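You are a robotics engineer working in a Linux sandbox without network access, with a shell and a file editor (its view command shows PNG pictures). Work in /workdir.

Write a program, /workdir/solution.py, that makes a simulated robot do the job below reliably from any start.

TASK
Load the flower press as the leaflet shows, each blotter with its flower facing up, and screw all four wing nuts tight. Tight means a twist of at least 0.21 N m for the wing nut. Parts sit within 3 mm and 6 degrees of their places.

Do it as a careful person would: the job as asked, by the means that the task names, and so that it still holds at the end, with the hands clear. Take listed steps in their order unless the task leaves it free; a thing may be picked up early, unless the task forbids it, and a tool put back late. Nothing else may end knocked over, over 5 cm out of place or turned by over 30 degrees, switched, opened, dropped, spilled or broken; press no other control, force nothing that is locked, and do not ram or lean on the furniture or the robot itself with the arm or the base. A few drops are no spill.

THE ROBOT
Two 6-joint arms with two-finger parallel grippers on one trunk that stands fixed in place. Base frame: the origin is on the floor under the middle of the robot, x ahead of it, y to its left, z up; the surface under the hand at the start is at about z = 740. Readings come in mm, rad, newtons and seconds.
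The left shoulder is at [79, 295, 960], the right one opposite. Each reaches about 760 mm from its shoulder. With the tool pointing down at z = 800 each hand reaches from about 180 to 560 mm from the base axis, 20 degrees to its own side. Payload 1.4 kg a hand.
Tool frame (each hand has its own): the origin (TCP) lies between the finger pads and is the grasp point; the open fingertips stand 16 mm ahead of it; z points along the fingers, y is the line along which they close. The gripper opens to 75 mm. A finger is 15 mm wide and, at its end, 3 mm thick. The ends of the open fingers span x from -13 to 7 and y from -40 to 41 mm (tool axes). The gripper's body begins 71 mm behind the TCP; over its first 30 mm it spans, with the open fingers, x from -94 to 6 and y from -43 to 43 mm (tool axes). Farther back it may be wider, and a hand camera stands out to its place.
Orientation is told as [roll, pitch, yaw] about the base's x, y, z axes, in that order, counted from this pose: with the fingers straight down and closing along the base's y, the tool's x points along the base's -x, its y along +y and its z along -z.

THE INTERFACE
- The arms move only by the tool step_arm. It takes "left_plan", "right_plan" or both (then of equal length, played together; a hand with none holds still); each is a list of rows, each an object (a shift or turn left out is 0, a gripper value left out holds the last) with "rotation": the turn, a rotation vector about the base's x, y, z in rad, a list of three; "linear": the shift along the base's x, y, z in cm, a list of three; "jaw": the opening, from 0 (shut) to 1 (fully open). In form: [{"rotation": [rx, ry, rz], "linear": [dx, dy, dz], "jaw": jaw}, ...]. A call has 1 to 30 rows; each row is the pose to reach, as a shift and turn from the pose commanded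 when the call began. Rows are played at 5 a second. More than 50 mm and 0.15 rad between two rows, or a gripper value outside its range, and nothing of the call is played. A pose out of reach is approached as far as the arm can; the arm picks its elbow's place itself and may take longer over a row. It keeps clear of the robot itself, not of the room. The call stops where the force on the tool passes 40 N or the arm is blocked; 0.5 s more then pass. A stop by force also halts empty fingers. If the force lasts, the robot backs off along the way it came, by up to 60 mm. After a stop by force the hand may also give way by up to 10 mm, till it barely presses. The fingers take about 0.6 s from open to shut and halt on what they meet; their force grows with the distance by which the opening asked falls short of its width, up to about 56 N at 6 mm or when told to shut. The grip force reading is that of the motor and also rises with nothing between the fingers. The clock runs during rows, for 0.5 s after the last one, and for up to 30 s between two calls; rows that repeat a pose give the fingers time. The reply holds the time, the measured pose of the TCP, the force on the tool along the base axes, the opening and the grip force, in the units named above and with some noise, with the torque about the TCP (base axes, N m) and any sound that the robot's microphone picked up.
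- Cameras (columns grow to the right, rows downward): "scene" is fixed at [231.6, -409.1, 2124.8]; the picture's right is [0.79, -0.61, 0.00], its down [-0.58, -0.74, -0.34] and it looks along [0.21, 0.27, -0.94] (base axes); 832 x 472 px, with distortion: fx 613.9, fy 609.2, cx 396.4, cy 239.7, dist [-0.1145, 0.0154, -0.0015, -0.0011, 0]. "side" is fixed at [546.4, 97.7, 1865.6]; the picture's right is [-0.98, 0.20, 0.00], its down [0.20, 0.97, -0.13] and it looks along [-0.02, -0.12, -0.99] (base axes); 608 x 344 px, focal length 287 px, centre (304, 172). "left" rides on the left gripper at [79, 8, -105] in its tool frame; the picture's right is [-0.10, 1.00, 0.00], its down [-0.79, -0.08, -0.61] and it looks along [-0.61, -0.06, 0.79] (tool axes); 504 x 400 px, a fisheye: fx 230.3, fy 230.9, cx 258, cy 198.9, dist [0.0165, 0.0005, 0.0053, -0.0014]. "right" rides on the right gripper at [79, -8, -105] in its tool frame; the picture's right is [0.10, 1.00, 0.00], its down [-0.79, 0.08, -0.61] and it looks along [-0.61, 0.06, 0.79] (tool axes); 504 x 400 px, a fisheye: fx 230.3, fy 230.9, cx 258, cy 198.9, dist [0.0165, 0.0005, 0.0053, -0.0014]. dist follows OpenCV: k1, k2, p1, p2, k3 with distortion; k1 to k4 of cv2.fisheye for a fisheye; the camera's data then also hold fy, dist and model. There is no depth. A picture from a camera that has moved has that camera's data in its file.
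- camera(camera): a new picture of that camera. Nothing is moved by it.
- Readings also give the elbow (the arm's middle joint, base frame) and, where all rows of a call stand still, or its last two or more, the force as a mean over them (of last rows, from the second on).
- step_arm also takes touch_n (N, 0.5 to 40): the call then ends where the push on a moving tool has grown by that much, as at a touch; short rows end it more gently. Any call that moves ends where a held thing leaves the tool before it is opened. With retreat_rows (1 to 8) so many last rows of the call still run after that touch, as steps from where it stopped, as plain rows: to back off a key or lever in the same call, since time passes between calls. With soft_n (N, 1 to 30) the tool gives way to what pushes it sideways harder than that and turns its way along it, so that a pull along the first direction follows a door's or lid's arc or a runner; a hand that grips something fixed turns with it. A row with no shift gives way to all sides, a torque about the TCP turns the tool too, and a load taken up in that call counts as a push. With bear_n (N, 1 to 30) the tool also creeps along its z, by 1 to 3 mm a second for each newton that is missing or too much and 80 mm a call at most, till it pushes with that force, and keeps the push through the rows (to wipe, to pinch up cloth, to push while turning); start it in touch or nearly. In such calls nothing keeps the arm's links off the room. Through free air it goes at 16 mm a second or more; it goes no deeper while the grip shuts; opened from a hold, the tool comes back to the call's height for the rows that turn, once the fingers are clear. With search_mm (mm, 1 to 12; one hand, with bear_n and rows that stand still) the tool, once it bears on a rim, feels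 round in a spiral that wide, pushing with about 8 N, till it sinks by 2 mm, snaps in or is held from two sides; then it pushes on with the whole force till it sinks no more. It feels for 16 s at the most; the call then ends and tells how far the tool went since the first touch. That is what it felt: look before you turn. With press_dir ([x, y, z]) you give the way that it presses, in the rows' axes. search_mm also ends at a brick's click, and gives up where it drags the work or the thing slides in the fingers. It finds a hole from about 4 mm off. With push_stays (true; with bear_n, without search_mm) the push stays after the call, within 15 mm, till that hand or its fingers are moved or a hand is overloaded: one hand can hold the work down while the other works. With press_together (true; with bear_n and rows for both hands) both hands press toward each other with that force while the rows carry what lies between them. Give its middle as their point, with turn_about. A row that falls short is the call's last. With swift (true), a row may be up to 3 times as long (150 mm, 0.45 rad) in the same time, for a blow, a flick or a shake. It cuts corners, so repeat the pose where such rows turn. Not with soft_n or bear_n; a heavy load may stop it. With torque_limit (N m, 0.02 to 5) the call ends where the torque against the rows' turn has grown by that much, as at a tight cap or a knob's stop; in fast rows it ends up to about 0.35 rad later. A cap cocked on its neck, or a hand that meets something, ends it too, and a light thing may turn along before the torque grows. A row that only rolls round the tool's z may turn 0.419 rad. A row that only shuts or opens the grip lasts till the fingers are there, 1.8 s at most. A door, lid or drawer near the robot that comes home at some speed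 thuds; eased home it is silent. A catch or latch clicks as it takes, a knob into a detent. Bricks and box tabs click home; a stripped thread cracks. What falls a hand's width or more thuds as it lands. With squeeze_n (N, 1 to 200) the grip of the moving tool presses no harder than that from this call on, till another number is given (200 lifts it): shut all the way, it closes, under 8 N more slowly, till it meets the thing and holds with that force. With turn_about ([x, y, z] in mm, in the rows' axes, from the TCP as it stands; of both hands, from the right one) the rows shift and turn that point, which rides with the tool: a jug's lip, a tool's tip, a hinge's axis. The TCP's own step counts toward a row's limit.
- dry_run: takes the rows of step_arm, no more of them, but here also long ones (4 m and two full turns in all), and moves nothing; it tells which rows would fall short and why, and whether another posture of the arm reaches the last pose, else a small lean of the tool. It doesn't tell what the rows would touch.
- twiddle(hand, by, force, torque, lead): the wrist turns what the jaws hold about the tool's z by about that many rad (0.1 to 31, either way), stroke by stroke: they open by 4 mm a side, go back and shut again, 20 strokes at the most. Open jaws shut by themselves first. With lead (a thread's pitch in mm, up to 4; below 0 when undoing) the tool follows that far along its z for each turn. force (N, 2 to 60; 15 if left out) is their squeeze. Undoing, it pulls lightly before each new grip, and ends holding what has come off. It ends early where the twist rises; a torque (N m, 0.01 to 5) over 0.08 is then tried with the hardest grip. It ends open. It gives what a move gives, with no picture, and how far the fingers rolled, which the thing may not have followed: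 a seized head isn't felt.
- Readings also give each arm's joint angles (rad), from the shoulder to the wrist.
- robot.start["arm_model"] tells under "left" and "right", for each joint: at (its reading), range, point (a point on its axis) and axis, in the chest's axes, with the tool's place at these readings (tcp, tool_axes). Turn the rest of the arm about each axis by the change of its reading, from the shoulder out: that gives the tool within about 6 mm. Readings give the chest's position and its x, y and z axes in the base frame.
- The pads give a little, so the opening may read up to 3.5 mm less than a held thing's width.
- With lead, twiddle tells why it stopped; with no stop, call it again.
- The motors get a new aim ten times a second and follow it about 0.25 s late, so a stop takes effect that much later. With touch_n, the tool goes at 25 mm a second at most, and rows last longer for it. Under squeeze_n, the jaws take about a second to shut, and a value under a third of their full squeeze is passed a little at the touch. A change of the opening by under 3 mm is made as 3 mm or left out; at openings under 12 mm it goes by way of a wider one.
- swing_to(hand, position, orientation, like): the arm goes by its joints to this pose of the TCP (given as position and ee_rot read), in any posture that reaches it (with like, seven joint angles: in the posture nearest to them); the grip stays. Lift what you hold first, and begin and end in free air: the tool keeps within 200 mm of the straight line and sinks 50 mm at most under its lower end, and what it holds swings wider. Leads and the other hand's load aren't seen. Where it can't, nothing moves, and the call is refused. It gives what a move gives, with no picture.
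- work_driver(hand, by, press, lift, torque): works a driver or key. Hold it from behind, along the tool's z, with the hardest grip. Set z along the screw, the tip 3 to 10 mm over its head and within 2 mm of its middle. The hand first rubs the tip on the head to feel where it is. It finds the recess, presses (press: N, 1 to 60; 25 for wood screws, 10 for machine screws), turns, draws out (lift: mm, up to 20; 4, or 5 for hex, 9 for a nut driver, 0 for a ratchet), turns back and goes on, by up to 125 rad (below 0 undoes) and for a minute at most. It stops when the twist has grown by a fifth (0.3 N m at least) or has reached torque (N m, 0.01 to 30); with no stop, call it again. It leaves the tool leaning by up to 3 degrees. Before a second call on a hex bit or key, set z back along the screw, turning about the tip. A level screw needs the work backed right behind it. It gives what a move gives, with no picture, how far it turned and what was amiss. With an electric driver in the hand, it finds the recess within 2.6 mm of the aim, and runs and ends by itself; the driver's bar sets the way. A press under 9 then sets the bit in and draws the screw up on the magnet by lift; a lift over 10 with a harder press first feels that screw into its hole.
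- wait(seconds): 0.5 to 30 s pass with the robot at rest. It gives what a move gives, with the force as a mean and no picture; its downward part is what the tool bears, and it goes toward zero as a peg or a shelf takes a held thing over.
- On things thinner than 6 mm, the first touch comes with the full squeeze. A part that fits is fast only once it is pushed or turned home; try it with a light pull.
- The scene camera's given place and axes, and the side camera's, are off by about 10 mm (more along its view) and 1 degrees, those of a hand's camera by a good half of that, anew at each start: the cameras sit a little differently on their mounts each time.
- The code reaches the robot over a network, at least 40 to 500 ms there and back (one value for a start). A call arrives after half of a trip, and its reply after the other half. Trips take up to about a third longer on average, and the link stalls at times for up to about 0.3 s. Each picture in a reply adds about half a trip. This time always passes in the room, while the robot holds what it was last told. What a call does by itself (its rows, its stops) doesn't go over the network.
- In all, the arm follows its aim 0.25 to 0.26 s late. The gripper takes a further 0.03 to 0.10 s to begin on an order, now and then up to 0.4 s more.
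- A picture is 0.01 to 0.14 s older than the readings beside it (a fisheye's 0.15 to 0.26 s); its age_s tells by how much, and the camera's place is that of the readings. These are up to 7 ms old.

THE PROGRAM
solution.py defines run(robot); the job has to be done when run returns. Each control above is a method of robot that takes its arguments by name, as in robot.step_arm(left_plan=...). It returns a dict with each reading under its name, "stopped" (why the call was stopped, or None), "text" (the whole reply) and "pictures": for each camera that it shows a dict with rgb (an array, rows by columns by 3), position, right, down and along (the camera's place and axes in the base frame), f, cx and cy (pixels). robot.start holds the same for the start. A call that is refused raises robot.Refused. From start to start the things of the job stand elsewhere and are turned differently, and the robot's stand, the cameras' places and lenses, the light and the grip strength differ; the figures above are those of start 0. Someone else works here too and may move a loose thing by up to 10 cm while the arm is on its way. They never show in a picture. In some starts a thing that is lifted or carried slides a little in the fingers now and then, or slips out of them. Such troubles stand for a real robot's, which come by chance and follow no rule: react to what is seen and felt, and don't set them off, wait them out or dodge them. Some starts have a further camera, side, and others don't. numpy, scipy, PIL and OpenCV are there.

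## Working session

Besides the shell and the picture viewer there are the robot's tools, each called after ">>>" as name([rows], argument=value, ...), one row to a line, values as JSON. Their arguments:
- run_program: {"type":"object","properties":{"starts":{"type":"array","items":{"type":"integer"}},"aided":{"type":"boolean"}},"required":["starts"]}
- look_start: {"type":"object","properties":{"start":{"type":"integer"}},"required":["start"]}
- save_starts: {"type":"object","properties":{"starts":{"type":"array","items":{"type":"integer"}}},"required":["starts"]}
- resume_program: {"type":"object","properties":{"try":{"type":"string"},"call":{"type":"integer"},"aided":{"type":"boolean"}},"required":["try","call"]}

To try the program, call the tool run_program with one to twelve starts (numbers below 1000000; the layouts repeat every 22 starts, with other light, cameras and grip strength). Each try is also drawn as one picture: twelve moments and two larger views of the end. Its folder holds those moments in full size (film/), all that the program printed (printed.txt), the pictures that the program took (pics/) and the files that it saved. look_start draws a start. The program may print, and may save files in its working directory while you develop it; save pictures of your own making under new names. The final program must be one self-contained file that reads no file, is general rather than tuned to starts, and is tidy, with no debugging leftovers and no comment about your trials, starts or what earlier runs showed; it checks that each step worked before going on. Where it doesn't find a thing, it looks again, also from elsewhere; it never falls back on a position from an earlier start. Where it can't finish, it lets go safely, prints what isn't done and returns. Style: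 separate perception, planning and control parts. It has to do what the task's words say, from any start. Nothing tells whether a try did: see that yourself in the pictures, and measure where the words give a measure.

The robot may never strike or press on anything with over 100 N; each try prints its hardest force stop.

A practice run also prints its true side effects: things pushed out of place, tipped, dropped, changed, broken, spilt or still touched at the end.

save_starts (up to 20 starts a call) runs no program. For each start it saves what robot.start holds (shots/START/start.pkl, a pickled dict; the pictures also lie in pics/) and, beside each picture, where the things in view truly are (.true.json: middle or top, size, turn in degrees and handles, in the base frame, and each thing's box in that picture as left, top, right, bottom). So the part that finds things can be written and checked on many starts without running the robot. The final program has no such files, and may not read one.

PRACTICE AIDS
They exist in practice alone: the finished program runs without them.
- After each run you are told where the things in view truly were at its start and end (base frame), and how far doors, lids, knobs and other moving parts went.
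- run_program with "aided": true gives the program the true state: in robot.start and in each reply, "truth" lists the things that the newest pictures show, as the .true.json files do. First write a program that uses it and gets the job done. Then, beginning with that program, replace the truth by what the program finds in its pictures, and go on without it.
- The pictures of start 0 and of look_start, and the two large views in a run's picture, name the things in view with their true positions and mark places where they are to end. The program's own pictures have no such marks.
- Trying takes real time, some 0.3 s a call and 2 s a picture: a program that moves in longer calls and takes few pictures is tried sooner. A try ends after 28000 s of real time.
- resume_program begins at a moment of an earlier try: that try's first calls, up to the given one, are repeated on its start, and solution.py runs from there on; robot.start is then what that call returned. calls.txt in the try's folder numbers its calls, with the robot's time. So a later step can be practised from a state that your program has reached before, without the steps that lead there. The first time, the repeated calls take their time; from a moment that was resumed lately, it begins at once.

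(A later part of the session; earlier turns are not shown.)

```bash
cd /workdir && wc -l src/*.py && cat build.py stub.sh
```

```text
   131 src/p0_geometry.py
   215 src/p1_model.py
   269 src/p2_vision.py
   308 src/p3_scene.py
   297 src/p3b_finder.py
   272 src/p4_planning.py
   146 src/p5_control.py
   370 src/p6_skills.py
   169 src/p7_job.py
  2177 total
import glob,sys
def source(pattern='p*'): return ''.join(open(f).read() for f in sorted(glob.glob(f'/workdir/src/{pattern}.py')))
if __name__=='__main__':
    s=source()
    open('/workdir/lib.py','w').write(s)
    if len(sys.argv)>1:
        extra=''.join('\n\n'+open(f).read() for f in sys.argv[1:] if f!='final')
        open('/workdir/solution.py','w').write(s.rstrip()+'\n'+extra)
#!/bin/bash
# usage: stub.sh "resume='021_start7/c/0100',stop='washer'"
cd /workdir && python build.py && cat > solution.py <<F
import os, sys
os.environ['OMP_NUM_THREADS']='1'
sys.path.insert(0,'/workdir')
import harness
def run(robot): harness.run(robot,$1)
F
python -c "import harness"
```

```bash
cd /workdir && cat src/p0*.py src/p1*.py
```

```text
"""Load the flower press as its leaflet shows and screw the four wing nuts tight.

Lengths are in mm and angles in rad, in the robot's base frame unless said otherwise.
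A pose is a 4 x 4 matrix; a twist is a shift followed by a rotation vector.
"""
import functools
import itertools

import cv2
import numpy as np
from scipy import ndimage
from scipy.spatial.transform import Rotation

# ======================================================================================
# Geometry
# ======================================================================================

UP = np.array([0.0, 0.0, 1.0])
TOOL_DOWN = np.diag([-1.0, 1.0, -1.0])
PLANAR = [0, 1, 5]


def unit(vectors):
    vectors = np.asarray(vectors, float)
    return vectors / np.maximum(np.linalg.norm(vectors, axis=-1, keepdims=True), 1e-12)


def turn(rotation_vector):
    return cv2.Rodrigues(np.asarray(rotation_vector, float))[0]


def turn_between(first, second):
    """Rotation vector, in the outer axes, that takes the first matrix to the second."""
    return Rotation.from_matrix(second[:3, :3] @ first[:3, :3].T).as_rotvec()


def make_pose(position, rotation=np.eye(3)):
    pose = np.eye(4)
    pose[:3, :3], pose[:3, 3] = rotation, position
    return pose


def level_pose(x, y, z, yaw):
    return make_pose([x, y, z], turn(UP * yaw))


def inverse(pose):
    return make_pose(-pose[:3, :3].T @ pose[:3, 3], pose[:3, :3].T)


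def squared_up(pose):
    """The pose with rounding errors taken out of its rotation."""
    left, _, right = np.linalg.svd(pose[:3, :3])
    return make_pose(pose[:3, 3], left @ right)


def apply(pose, points):
    return np.asarray(points, float) @ pose[:3, :3].T + pose[:3, 3]


def shifted(pose, shift):
    return make_pose(pose[:3, 3] + shift, pose[:3, :3])


def raised(pose, height):
    return shifted(pose, UP * height)


def nudged(pose, twist):
    """The pose shifted, and turned about its own origin."""
    return make_pose(pose[:3, 3] + twist[:3], turn(twist[3:]) @ pose[:3, :3])


def swung(pose, pivot, rotation_vector):
    rotation = turn(rotation_vector)
    return make_pose(pivot + rotation @ (pose[:3, 3] - pivot), rotation @ pose[:3, :3])


def twist_between(first, second):
    return np.r_[second[:3, 3] - first[:3, 3], turn_between(first, second)]


def yaw_of(pose):
    return np.arctan2(pose[1, 0], pose[0, 0])


def lean_of(pose):
    """Angle between the pose's z axis and the upward direction."""
    return np.arccos(np.clip(pose[2, 2], -1, 1))


def wrap(angle, period=2 * np.pi):
    return (angle + period / 2) % period - period / 2


def spread(across, height, lean, yaw):
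    """Standard deviations of a twist."""
    return np.array([across, across, height, lean, lean, yaw])


def tool_pose(position, yaw=0.0, pitch=0.0):
    """A tool that closes along a level line, its fingers pointing down and by the pitch forward."""
    return make_pose(position, turn(UP * yaw) @ turn([0, -pitch, 0]) @ TOOL_DOWN)


def grid(xs, ys, z):
    return np.stack(np.meshgrid(xs, ys, [z], indexing="ij"), -1)[:, :, 0]


def box(x, y, z):
    """A box, as its low and its high corner, from its three ranges."""
    return np.sort(np.array([x, y, z], float), axis=1).T


def first_hits(origin, directions, boxes):
    """Distance along each ray to the nearest of the boxes (inf where it meets none)."""
    slowness = 1 / np.where(np.abs(directions) < 1e-9, 1e-9, directions)[:, None]
    low, high = (boxes[:, 0] - origin) * slowness, (boxes[:, 1] - origin) * slowness
    enter, leave = np.minimum(low, high).max(2), np.maximum(low, high).min(2)
    return np.where((enter < leave) & (enter > 0), enter, np.inf).min(1)


def corners(one_box):
    return np.array(list(itertools.product(*one_box.T)))


def fill_outline(image, points, value):
    """Paints the convex outline of points, given as columns and rows, into the image."""
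    cv2.fillConvexPoly(image, cv2.convexHull(np.round(np.clip(points, -4000, 4000) * 16).astype(np.int32)), value, shift=4)


# ======================================================================================
# The kit and the hand: shapes, colours and the leaflet's recipe
# ======================================================================================

# The layers from the bottom up, for the left and for the right stack.
LAYERS = (("felt", "felt"), ("pink", "blue"), ("felt", "felt"), ("yellow", "purple"), ("board", "board"))
PLATES = ("felt", "board", "yellow", "pink", "purple", "blue")
BRASS = ("washer", "nut")
INVENTORY = ("tray", "tray", "base") + sum(LAYERS, ()) + BRASS * 4

TABLE_Z = 740.0
PLATE_LENGTH, PLATE_WIDTH, HOLE_X, HOLE_RADIUS = 140.0, 46.0, 58.0, 3.6
THICKNESS = {"felt": 6.0, "board": 12.0, "yellow": 4.0, "pink": 4.0, "purple": 4.0, "blue": 4.0, "washer": 2.0}
BASE_LENGTH, BASE_WIDTH, BASE_HEIGHT = 160.0, 150.0, 22.0
STUD_Y, STUD_RADIUS, STUD_TOP = 44.0, 2.9, 68.0
WASHER_RADIUS, WASHER_BORE = 9.0, 3.5
HUB_RADIUS, HUB_HEIGHT, NUT_BORE, WING_THICKNESS, WING_TIP_Z = 6.4, 8.0, 3.0, 2.8, 4.0
WING_OUTLINE = np.array([(5.5, -5.5), (10.5, -3.5), (14.3, 0.0), (15.5, 4.0), (14.7, 8.0), (9.2, 8.0), (5.5, 1.5)])
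NUT_REST_LEANS = (0.0, 1.57, 2.13)
TRAY_X, TRAY_Y, TRAY_RIM, TRAY_FLOOR, TRAY_HEIGHT, TRAY_REST = 80.0, 187.5, 5.0, 5.0, 9.0, 13.0
SMALL_PARTS_Y, PLATE_SEATS_Y, RISER_X = -162.5, -107.5 + 66.0 * np.arange(5), 35.0
PEGS_X = {"washer": (-20.0, 20.0), "nut": (-60.0, 60.0)}

# Colours as multiples of the table's, which cancels the light and the camera's cast.
COLOURS = {"felt": (0.70, 0.80, 1.02), "board": (0.67, 0.54, 0.51), "yellow": (1.10, 1.17, 0.99),
           "pink": (1.05, 0.96, 1.33), "purple": (0.86, 0.86, 1.47), "blue": (0.78, 1.04, 1.57),
           "wood": (1.05, 1.01, 0.99), "lining": (0.27, 0.38, 0.42), "steel": (0.66, 0.72, 0.89),
           "brass": (0.72, 0.56, 0.30), "finger": (0.22, 0.24, 0.27)}

# A finger at levels along the tool's z: x of its back, and its thickness. Its front is flat.
FINGER_Z = np.array([16.0, 13.0, 8.0, 0.0, -10.0, -20.0, -30.0, -40.0, -50.0, -60.0, -70.0])
FINGER_BACK = np.array([-5.8, -8.3, -13.1, -19.2, -25.4, -31.9, -38.2, -45.9, -52.0, -58.0, -64.0])
FINGER_THICKNESS = np.array([2.6, 3.3, 4.1, 5.5, 7.2, 11.1, 15.3, 19.5, 23.5, 25.4, 26.0])
FINGER_FRONT, FINGER_TIP, FULL_OPENING = 6.8, 16.0, 75.0


def finger_at(levels):
    """The x of a finger's back, and its thickness, at these levels."""
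    return tuple(np.interp(-levels, -FINGER_Z, values) for values in (FINGER_BACK, FINGER_THICKNESS))


def hand_boxes(opening):
    """Boxes, in the tool frame, that enclose the fingers and the gripper's body."""
    boxes = [box((-94, 7), (-52, 52), (-160, -68))]
    for side, level in itertools.product((-1, 1), range(len(FINGER_Z) - 1)):
        inner = side * opening / 2
        boxes.append(box((FINGER_BACK[level + 1], FINGER_FRONT), (inner, inner + side * FINGER_THICKNESS[level + 1]),
                         FINGER_Z[level:level + 2]))
    return np.array(boxes)


class Edges:
    """Points on the borders of level faces, each with the way out of its face."""

    def __init__(self, points, outward, colour, needs_wall=False):
        self.points, self.outward = np.asarray(points, float), np.asarray(outward, float)
        self.colour, self.needs_wall = colour, needs_wall

    @classmethod
    def rectangle(cls, half_x, half_y, z, colour, sense=1, step=4.0, **options):
        points, outward = [], []
        for axis, (reach, span) in enumerate([(half_x, half_y), (half_y, half_x)]):
            for side, along in itertools.product((-1, 1), np.linspace(2.5 - span, span - 2.5, int(2 * span / step))):
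                points.append([side * reach, along, z] if axis == 0 else [along, side * reach, z])
                outward.append(np.eye(3)[axis] * side * sense)
        return cls(points, outward, colour, **options)

    @classmethod
    def circle(cls, x, z, radius, colour, sense=1, count=12):
        angles = np.arange(count) * 2 * np.pi / count
        ring = np.stack([np.cos(angles), np.sin(angles), 0 * angles], 1)
        return cls(ring * radius + [x, 0, z], ring * sense, colour)


def stud_tip(stack, end):
    """Tip of a stud in the base's frame; stack is +1 for the left one, end +1 for the far one."""
    return np.array([end * HOLE_X, stack * STUD_Y, STUD_TOP])


STUDS = ((1, 1), (1, -1), (-1, 1), (-1, -1))


def cylinder(radius, low, high):
    return np.vstack([Edges.circle(0, z, radius, "brass", count=24).points for z in (low, high)])


# The corners of the brass things' convex parts. A nut's origin is the top of its hub; its wings lie along y.
BRASS_PARTS = {"washer": [cylinder(WASHER_RADIUS, -THICKNESS["washer"] / 2, THICKNESS["washer"] / 2)],
               "nut": [cylinder(HUB_RADIUS, -HUB_HEIGHT, 0.0)]
               + [np.array([[face * WING_THICKNESS / 2, side * y, z] for face in (-1, 1) for y, z in WING_OUTLINE])
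                  for side in (-1, 1)]}


def underside(kind):
    """How far a part reaches below its origin."""
    return HUB_HEIGHT if kind == "nut" else THICKNESS[kind] / 2


def holes_of(kind):
    """Where the studs enter a part, in its own frame."""
    return np.array([[x, 0, -underside(kind)] for x in ((-HOLE_X, HOLE_X) if kind in PLATES else (0,))])


def shape_of(kind):
    """Boxes and edges of a thing. Trays and the base have their origin on the table, plates in the middle."""
    if kind == "tray":
        x, y, z = TRAY_X + TRAY_RIM, TRAY_Y + TRAY_RIM, (0, TRAY_HEIGHT)
        boxes = [box((-x, x), (-y, y), (0, TRAY_FLOOR))]
        boxes += [box((s * TRAY_X, s * x), (-y, y), z) for s in (-1, 1)]
        boxes += [box((-x, x), (s * TRAY_Y, s * y), z) for s in (-1, 1)]
        posts = [(peg, SMALL_PARTS_Y, 1.5, 1.5, TRAY_REST + 2) for peg in PEGS_X["washer"]]
        posts += [(peg, SMALL_PARTS_Y, 1.5, 1.5, TRAY_REST - 2) for peg in PEGS_X["nut"]]
        posts += [(peg, SMALL_PARTS_Y, 12, 3, TRAY_REST) for peg in PEGS_X["washer"]]
        posts += [(s * RISER_X, seat, 4, 13, TRAY_REST) for s in (-1, 1) for seat in PLATE_SEATS_Y]
        boxes += [box((a - da, a + da), (b - db, b + db), (0, top)) for a, b, da, db, top in posts]
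        edges = [Edges.rectangle(TRAY_X, TRAY_Y, TRAY_HEIGHT, "wood", -1, 7.0),
                 Edges.rectangle(x, y, TRAY_HEIGHT, "wood", 1, 7.0, needs_wall=True)]
    elif kind == "base":
        x, y = BASE_LENGTH / 2, BASE_WIDTH / 2
        boxes = [box((-x, x), (-y, y), (0, BASE_HEIGHT))]
        boxes += [box(tip[0] + np.array([-2, 2]), tip[1] + np.array([-2, 2]), (BASE_HEIGHT, STUD_TOP))
                  for tip in itertools.starmap(stud_tip, STUDS)]
        edges = [Edges.rectangle(x, y, BASE_HEIGHT, "wood")]
    elif kind == "washer":
        z = underside(kind)
        boxes = [box((-7.5, 7.5), (-4.5, 4.5), (-z, z)), box((-4.5, 4.5), (-7.5, 7.5), (-z, z))]
        edges = [Edges.circle(0, z, WASHER_RADIUS, "brass", count=32), Edges.circle(0, z, WASHER_BORE, "brass", -1)]
    elif kind == "nut":
        boxes = [box((-5, 5), (-4, 4), (-HUB_HEIGHT, 0)), box((-4, 4), (-5, 5), (-HUB_HEIGHT, 0))]
        boxes += [box((-1.2, 1.2), (side * 8, side * 14.5), (-2, 7.5)) for side in (-1, 1)]
        edges = [Edges.circle(0, 0, HUB_RADIUS, "brass", count=20), Edges.circle(0, 0, NUT_BORE, "brass", -1)]
    else:
        x, y, z = PLATE_LENGTH / 2, PLATE_WIDTH / 2, underside(kind)
        boxes = [box((-x, x), (-y, y), (-z, z))]
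        edges = [Edges.rectangle(x, y, z, kind)]
        edges += [Edges.circle(end * HOLE_X, z, HOLE_RADIUS, kind, -1) for end in (-1, 1)]
        if kind == "board":
            edges.append(Edges.rectangle(x, y, -z, kind, needs_wall=True))
    return np.array(boxes), edges


class Body:
    """A rigid thing. Its pose is kept relative to its carrier: the table (None), the base or an arm."""

    def __init__(self, kind, block):
        self.kind, self.block = kind, block
        self.boxes, self.edges = shape_of(kind)
        self.parts = BRASS_PARTS.get(kind) or [corners(one_box) for one_box in self.boxes]
        self.points = np.vstack(self.parts)
        self.found, self.misses, self.freedom = False, 0, np.zeros(6)
        self.seen, self.support, self.squash = 0.0, 0.0, 1.0
        self.put(np.eye(4), None)

    def put(self, pose, carrier):
        self.carrier = carrier
        self.local = squared_up(inverse(carrier.pose) @ pose if carrier else pose)

    @property
    def pose(self):
        return self.carrier.pose @ self.local if self.carrier else self.local

    @property
    def position(self):
        return self.pose[:3, 3]

    def chain(self):
        """The body and all that carries it."""
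        link = self
        while link:
            yield link
            link = link.carrier

    def state(self):
        return self.local

    def restore(self, state, change):
        self.local = nudged(state, change)

    def twist_per_change(self):
        """How the body's twist in the base frame follows from a change of its state."""
        return np.kron(np.eye(2), self.carrier.pose[:3, :3] if self.carrier else np.eye(3))


class Relief:
    """A map of how high the given things stand over the table."""

    ORIGIN, SIZE = np.array([100.0, -750.0]), (700, 1500)

    def __init__(self, bodies, elsewhere=()):
        """Elsewhere are further things, each as a pose and a body that is thought to stand there."""
        self.heights = np.full(self.SIZE, TABLE_Z, np.float32)
        parts = [apply(pose, part) for pose, body in [*((body.pose, body) for body in bodies), *elsewhere] for part in body.parts]
        for part in sorted(parts, key=lambda part: part[:, 2].max()):
            fill_outline(self.heights, (part[:, :2] - self.ORIGIN)[:, ::-1], float(part[:, 2].max()))
        self._widened = {0: self.heights}
        self._gaps = None

    def _at(self, image, points):
        cells = np.clip(np.round(points[..., :2] - self.ORIGIN).astype(int), 0, np.array(self.SIZE) - 1)
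        return image[cells[..., 0], cells[..., 1]]

    def height(self, points, within=0):
        """The highest top within so many whole mm of each point."""
        if within not in self._widened:
            self._widened[within] = cv2.dilate(self.heights, cv2.getStructuringElement(cv2.MORPH_ELLIPSE, (2 * within + 1,) * 2))
        return self._at(self._widened[within], points)

    def gap(self, points):
        """Distance from each point to the nearest thing, below 0 inside one."""
        if self._gaps is None:
            bare = (self.heights < TABLE_Z + 1).astype(np.uint8)
            self._gaps = cv2.distanceTransform(bare, cv2.DIST_L2, 5) - cv2.distanceTransform(1 - bare, cv2.DIST_L2, 5)
        return self._at(self._gaps, points)
```

```bash
cd /workdir && cat src/p2*.py
```

```text
# ======================================================================================
# Perception: pictures, and fitting the shapes to the edges in them
# ======================================================================================

class View:
    """A hand camera's fisheye picture together with the pose it was taken from."""

    def __init__(self, picture, pose, table_colour=None):
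        self.rgb = picture["rgb"].astype(np.float32)
        self.focal = np.array([picture["f"], picture["fy"]])
        self.centre = np.array([picture["cx"], picture["cy"]])
        self.distortion = np.r_[np.asarray(picture["dist"])[3::-1], 1.0]
        self.size = np.array(self.rgb.shape[1::-1])
        self.pose = pose
        width, height = self.size
        upper_middle = self.rgb[:height // 4, width // 4:-width // 4]
        self.table_colour = np.median(upper_middle, axis=(0, 1)) if table_colour is None else table_colour
        self.blockers = []
        self._classes = self._past_hand = None

    @property
    def eye(self):
        return self.pose[:3, 3]

    def project(self, points):
        local = (points - self.eye) @ self.pose[:3, :3]
        radius = np.maximum(np.hypot(local[..., 0], local[..., 1]), 1e-9)
        angle = np.arctan2(radius, local[..., 2])
        bent = np.where(angle < 1.5, angle * np.polyval(self.distortion, angle ** 2), 10.0)
        return self.centre + self.focal * local[..., :2] * (bent / radius)[..., None]

    def rays(self, pixels):
        flat = (pixels - self.centre) / self.focal
        bent = np.maximum(np.linalg.norm(flat, axis=-1), 1e-9)
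        angle = bent
        for _ in range(6):
            angle = bent / np.polyval(self.distortion, angle ** 2)
        local = np.concatenate([flat * (np.sin(angle) / bent)[..., None], np.cos(angle)[..., None]], -1)
        return local @ self.pose[:3, :3].T

    def sensitivity(self, points):
        """Pixels that each point moves per mm along each axis (points by 2 by 3)."""
        return (self.project(points[:, None] + 0.01 * np.eye(3)) - self.project(points)[:, None]).swapaxes(1, 2) / 0.01

    def on_level(self, points, z):
        """Where the lines of sight through the points meet the level z."""
        return self.eye + (points - self.eye) * ((z - self.eye[2]) / (points[..., 2:] - self.eye[2]))

    def shows(self, pixels, margin=4):
        within = ((pixels > margin) & (pixels < self.size - 1 - margin)).all(-1)
        return within & (np.linalg.norm((pixels - self.centre) / self.focal, axis=-1) < 1.09)

    def sample(self, pixels, image=None):
        """The image's values at a two-dimensional array of pixel places."""
        places = pixels.astype(np.float32)
        return cv2.remap(self.rgb if image is None else image, places[..., 0], places[..., 1], cv2.INTER_CUBIC,
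                         borderMode=cv2.BORDER_REPLICATE)

    def likeness(self, colours, name, tolerance=1.0):
        """How well colours match a named one, from 0 to 1; brightness may differ more than hue.

        A nut's faces range from bright to nearly black, so only their lack of blue tells them.
        """
        if name == "nut":
            red, green, blue = np.moveaxis(np.log(np.maximum(colours, 0) + 8) - np.log(self.table_colour + 8), -1, 0)
            return np.clip((green - blue - 0.17) / 0.2, 0, 1) * np.clip((0.5 - np.abs(red - green - 0.15)) / 0.15, 0, 1)
        gap = np.log(np.maximum(colours, 0) + 12) - np.log(self.table_colour * COLOURS[name] + 12)
        brightness = gap.mean(-1)
        hue = np.linalg.norm(gap - brightness[..., None], axis=-1)
        return np.exp(-0.5 * ((hue / (0.11 * tolerance)) ** 2 + (brightness / (0.4 * tolerance)) ** 2))

    def mask_of(self, name):
        """Where the named colour fits the picture better than those of the other large faces."""
        names = PLATES + ("wood", "lining")
        if self._classes is None:
            likeness = np.array([self.likeness(self.rgb, other, 1.2) for other in names])
            self._classes = np.where(likeness.max(0) > 0.15, likeness.argmax(0), -1)
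        return self._classes == names.index(name)

    def past_hand(self, arm):
        """An image that is 1 where the picture shows the room and 0 where it shows the arm's own hand."""
        if self._past_hand is None:
            pixels = grid(np.arange(2.0, self.size[1], 4), np.arange(2.0, self.size[0], 4), 0)[..., 1::-1]
            directions = self.rays(pixels).reshape(-1, 3) @ arm.pose[:3, :3]
            free = np.isinf(first_hits(arm.mount[:3, 3], directions, hand_boxes(arm.opening))).reshape(pixels.shape[:2])
            self._past_hand = np.kron(free & self.shows(pixels), np.ones((4, 4), np.float32))
        return self._past_hand

    def unhidden(self, points):
        """Which points the camera sees past the blockers, each of which is a pose and boxes."""
        reach = np.linalg.norm(points - self.eye, axis=1)
        directions = (points - self.eye) / reach[:, None]
        free = np.ones(len(points), bool)
        for pose, boxes in self.blockers:
            origin, local = apply(inverse(pose), self.eye), directions @ pose[:3, :3]
            hull = np.array([[boxes[:, 0].min(0), boxes[:, 1].max(0)]])
            near = free & (np.all((origin > hull[0, 0]) & (origin < hull[0, 1])) | (first_hits(origin, local, hull) < reach))
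            free[near] = first_hits(origin, local[near], boxes) > reach[near] - 0.6
        return free


class Probes:
    """Places where the model expects an edge in a picture, and the edges found near each of them."""

    CANDIDATES = 4

    def __init__(self, view, points, outward, tangent, colours, owners):
        self.view, self.points, self.colours, self.owners = view, points, colours, owners
        self.pixels = view.project(points)
        sensitivity = view.sensitivity(points)
        along = np.einsum("nij,nj->ni", sensitivity, tangent)
        self.along = unit(along)
        across = self.along[:, ::-1] * [1, -1]
        self.across = across * np.sign(np.einsum("ni,nij,nj->n", across, sensitivity, outward))[:, None]
        self.gain = np.einsum("ni,nij->nj", self.across, sensitivity)
        self.weight = np.clip(np.linalg.norm(along, axis=1), 0.2, 1.0)
        self.offsets = self.quality = None

    def motion(self, pivot):
        """Pixels that each edge moves outward per unit of a twist about the pivot."""
        return np.hstack([self.gain, np.cross(self.points - pivot, self.gain)])

    def search(self, reach):
        """Finds the best steps from each face's own colour to another within so many pixels."""
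        steps = np.arange(-reach - 2.5, reach + 2.51, 0.5)
        line = self.pixels[:, None] + self.across[:, None] * steps[:, None]
        profile = np.mean([self.view.sample(line + self.along[:, None] * side) for side in (-1.0, 0.0, 1.0)], 0)
        slope = np.linalg.norm(profile[:, 6:-4] - profile[:, 4:-6], axis=2)
        inside, outside = (profile[:, :-10] + profile[:, 2:-8]) / 2, (profile[:, 8:-2] + profile[:, 10:]) / 2
        contrast = np.linalg.norm(inside - outside, axis=2) / (np.linalg.norm(inside + outside, axis=2) / 2 + 60)
        quality = np.zeros_like(slope)
        for name in set(self.colours):
            rows = self.colours == name
            tolerance = 1.7 if name in ("steel", "brass", "finger") else 1.0
            within, beyond = (self.view.likeness(side[rows], name, tolerance) for side in (inside, outside))
            quality[rows] = np.sqrt(within) * np.clip(0.6 + 2 * (within - beyond), 0.05, 1)
        quality *= np.clip((contrast - 0.03) / 0.15, 0, 1)
        before, after = np.roll(slope, 1, 1), np.roll(slope, -1, 1)
        quality *= (slope > before) & (slope >= after) & (slope > 0.4 * ndimage.maximum_filter1d(slope, 9, axis=1))
        quality[:, [0, -1]] = 0
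        places = steps[5:-5] + 0.25 * (before - after) / np.minimum(before + after - 2 * slope, -1e-6)
        best = np.argsort(-quality, axis=1)[:, :self.CANDIDATES]
        self.quality = np.take_along_axis(quality, best, 1)
        self.offsets = np.where(self.quality > 0, np.take_along_axis(places, best, 1), 0)
        return self

    def match(self, predicted, scale):
        """For predicted offsets: the offset of the best edge near each, and how much it counts."""
        weights = self.quality / (1 + ((self.offsets - predicted[..., None]) / scale) ** 2) ** 2
        return self.offsets[np.arange(len(self.offsets)), weights.argmax(-1)], weights.max(-1) * self.weight

    def best_guess(self, motion, starts=128):
        """The change that lays most edges on found ones, tried from many starting guesses.

        The motion is in pixels per standard deviation of independent unknowns, and so is the result.
        """
        directions = np.linalg.eigh(motion.T @ motion)[1][:, -10:]
        motion = motion @ directions
        guesses = 1.2 * np.random.default_rng(0).standard_normal((starts, motion.shape[1]))
        guesses[0] = 0
        for scale in (8, 6, 4, 3, 2, 1.5, 1.2, 1):
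            targets, weights = self.match(guesses @ motion.T, scale)
            weighted = (weights / scale ** 2)[:, None] * motion.T
            guesses = np.linalg.solve(weighted @ motion + np.eye(motion.shape[1]), weighted @ targets[..., None])[..., 0]
        scores = self.match(guesses @ motion.T, 1.5)[1].sum(1) - 0.5 * (guesses ** 2).sum(1)
        return directions @ guesses[scores.argmax()]


def nut_outline(view, pose):
    """Points, outward ways and tangents along a wing nut's silhouette."""
    parts = [apply(pose, part) for part in BRASS_PARTS["nut"]]
    pixels = [view.project(part).astype(np.float32) for part in parts]
    hulls = [cv2.convexHull(flat, returnPoints=False)[:, 0] for flat in pixels]
    for part, hull in zip(parts, hulls):
        corners = part[np.r_[hull, hull[0]]]
        lengths = np.r_[0, np.cumsum(np.linalg.norm(np.diff(corners, axis=0), axis=1))]
        places = np.arange(0.8, lengths[-1], 1.6)
        sides = np.searchsorted(lengths, places) - 1
        tangent = unit(corners[sides + 1] - corners[sides])
        points = corners[sides] + tangent * (places - lengths[sides])[:, None]
        outward = unit(np.cross(tangent, view.eye - points))
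        outward *= np.sign(((points - part.mean(0)) * outward).sum(1))[:, None]
        keep = np.array([all(cv2.pointPolygonTest(flat[ring], pixel, False) < 0 for flat, ring in zip(pixels, hulls))
                         for pixel in view.project(points + outward).tolist()], bool)
        yield points[keep], outward[keep], tangent[keep]


def expected_edges(view, body):
    """Points, outward ways, tangents and colour of the body's edges that face the camera."""
    rotation = body.pose[:3, :3]
    for edges in body.edges:
        points = apply(body.pose, edges.points * [1, body.squash, 1])
        outward, normal = edges.outward @ rotation.T, rotation[:, 2]
        toward = unit(view.eye - points)
        keep = toward @ normal > 0.25
        if edges.needs_wall:
            keep &= (toward * outward).sum(1) > 0.3
        yield points[keep], outward[keep], np.cross(normal, outward[keep]), edges.colour
    if body.kind == "nut":
        for outline in nut_outline(view, body.pose):
            yield *outline, "nut"
    if body.kind == "base":
        axis = rotation[:, 2]
        for stud, side in itertools.product(STUDS, (-1, 1)):
            line = apply(body.pose, stud_tip(*stud)) - np.arange(2.5, STUD_TOP - BASE_HEIGHT - 2, 3.0)[:, None] * axis
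            sideways = np.cross(axis, unit(view.eye - line))
            keep = np.linalg.norm(sideways, axis=1) > 0.2
            outward = side * unit(sideways[keep])
            yield line[keep] + STUD_RADIUS * outward, outward, np.tile(axis, (len(outward), 1)), "steel"


def lay_probes(view, bodies, farthest=430.0):
    """Probes on all the visible edges of the bodies; None if there are hardly any."""
    parts = [(points, outward, tangent, np.full(len(points), colour, object), np.full(len(points), index))
             for index, body in enumerate(bodies) for points, outward, tangent, colour in expected_edges(view, body)]
    if not parts:
        return None
    columns = [np.concatenate(column) for column in zip(*parts)]
    keep = view.shows(view.project(columns[0])) & (np.linalg.norm(columns[0] - view.eye, axis=1) < farthest)
    points, outward = columns[0][keep], columns[1][keep]
    lifted = points + unit(view.eye - points) * np.where(columns[3][keep] == "steel", 6.0, 0.0)[:, None]
    keep[keep] = view.unhidden(lifted - 1.2 * outward) & view.unhidden(lifted + 1.2 * outward)
    return Probes(view, *(column[keep] for column in columns)) if keep.sum() >= 8 else None


def finger_probes(view, opening):
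    """Probes on the fingers' outlines, for a view whose pose is given in the tool frame."""
    levels = np.arange(15.0, -42.0, -1.5)
    back, thickness = finger_at(levels)
    points, outward, tangent = [], [], []
    for side in (-1, 1):
        inner = side * opening / 2
        for x, y, sense in ((back, inner + 0 * levels, -side), (FINGER_FRONT + 0 * levels, inner + side * thickness, side)):
            curve = np.stack([x, y, levels], 1)
            points.append(curve)
            tangent.append(unit(np.gradient(curve, axis=0)))
            outward.append(np.tile([0.0, sense, 0.0], (len(curve), 1)))
        points.append(np.tile([FINGER_FRONT, inner + side * FINGER_THICKNESS[0] / 2, FINGER_TIP], (6, 1)))
        tangent.append(np.tile([0.0, 1.0, 0.0], (6, 1)))
        outward.append(np.tile(UP, (6, 1)))
    points = np.concatenate(points)
    return Probes(view, points, np.concatenate(outward), np.concatenate(tangent),
                  np.full(len(points), "finger", object), np.zeros(len(points), int))


def fit_mount(shots, nominal):
    """The camera's true pose in the tool frame, from (picture, opening) shots of the empty fingers."""
    deviations = np.repeat([7.0, 0.008], 3)
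    stiffness = np.diag(deviations ** -2)
    views = [View(picture, nominal) for picture, _ in shots]
    probes = finger_probes(views[0], shots[0][1]).search(30)
    mount, swelling = nudged(nominal, deviations * probes.best_guess(-probes.motion(views[0].eye) * deviations)), 0.0
    for scale in (4.0, 3.0, 2.0, 1.0, 0.7, 0.7):
        information, pull, support = np.zeros((7, 7)), np.zeros(7), []
        information[:6, :6], pull[:6] = stiffness, stiffness @ twist_between(mount, nominal)
        information[6, 6] = 4.0
        for view, (_, opening) in zip(views, shots):
            view.pose = mount
            probes = finger_probes(view, opening).search(8)
            motion = np.c_[-probes.motion(view.eye), np.ones(len(probes.points))]
            targets, weights = probes.match(np.full(len(motion), swelling), scale)
            information += motion.T * weights @ motion
            pull += motion.T @ (weights * targets)
            support.append(weights.mean())
        step = np.linalg.solve(information, pull)
        mount, swelling = nudged(mount, step[:6]), step[6]
    return mount, np.mean(support)
```

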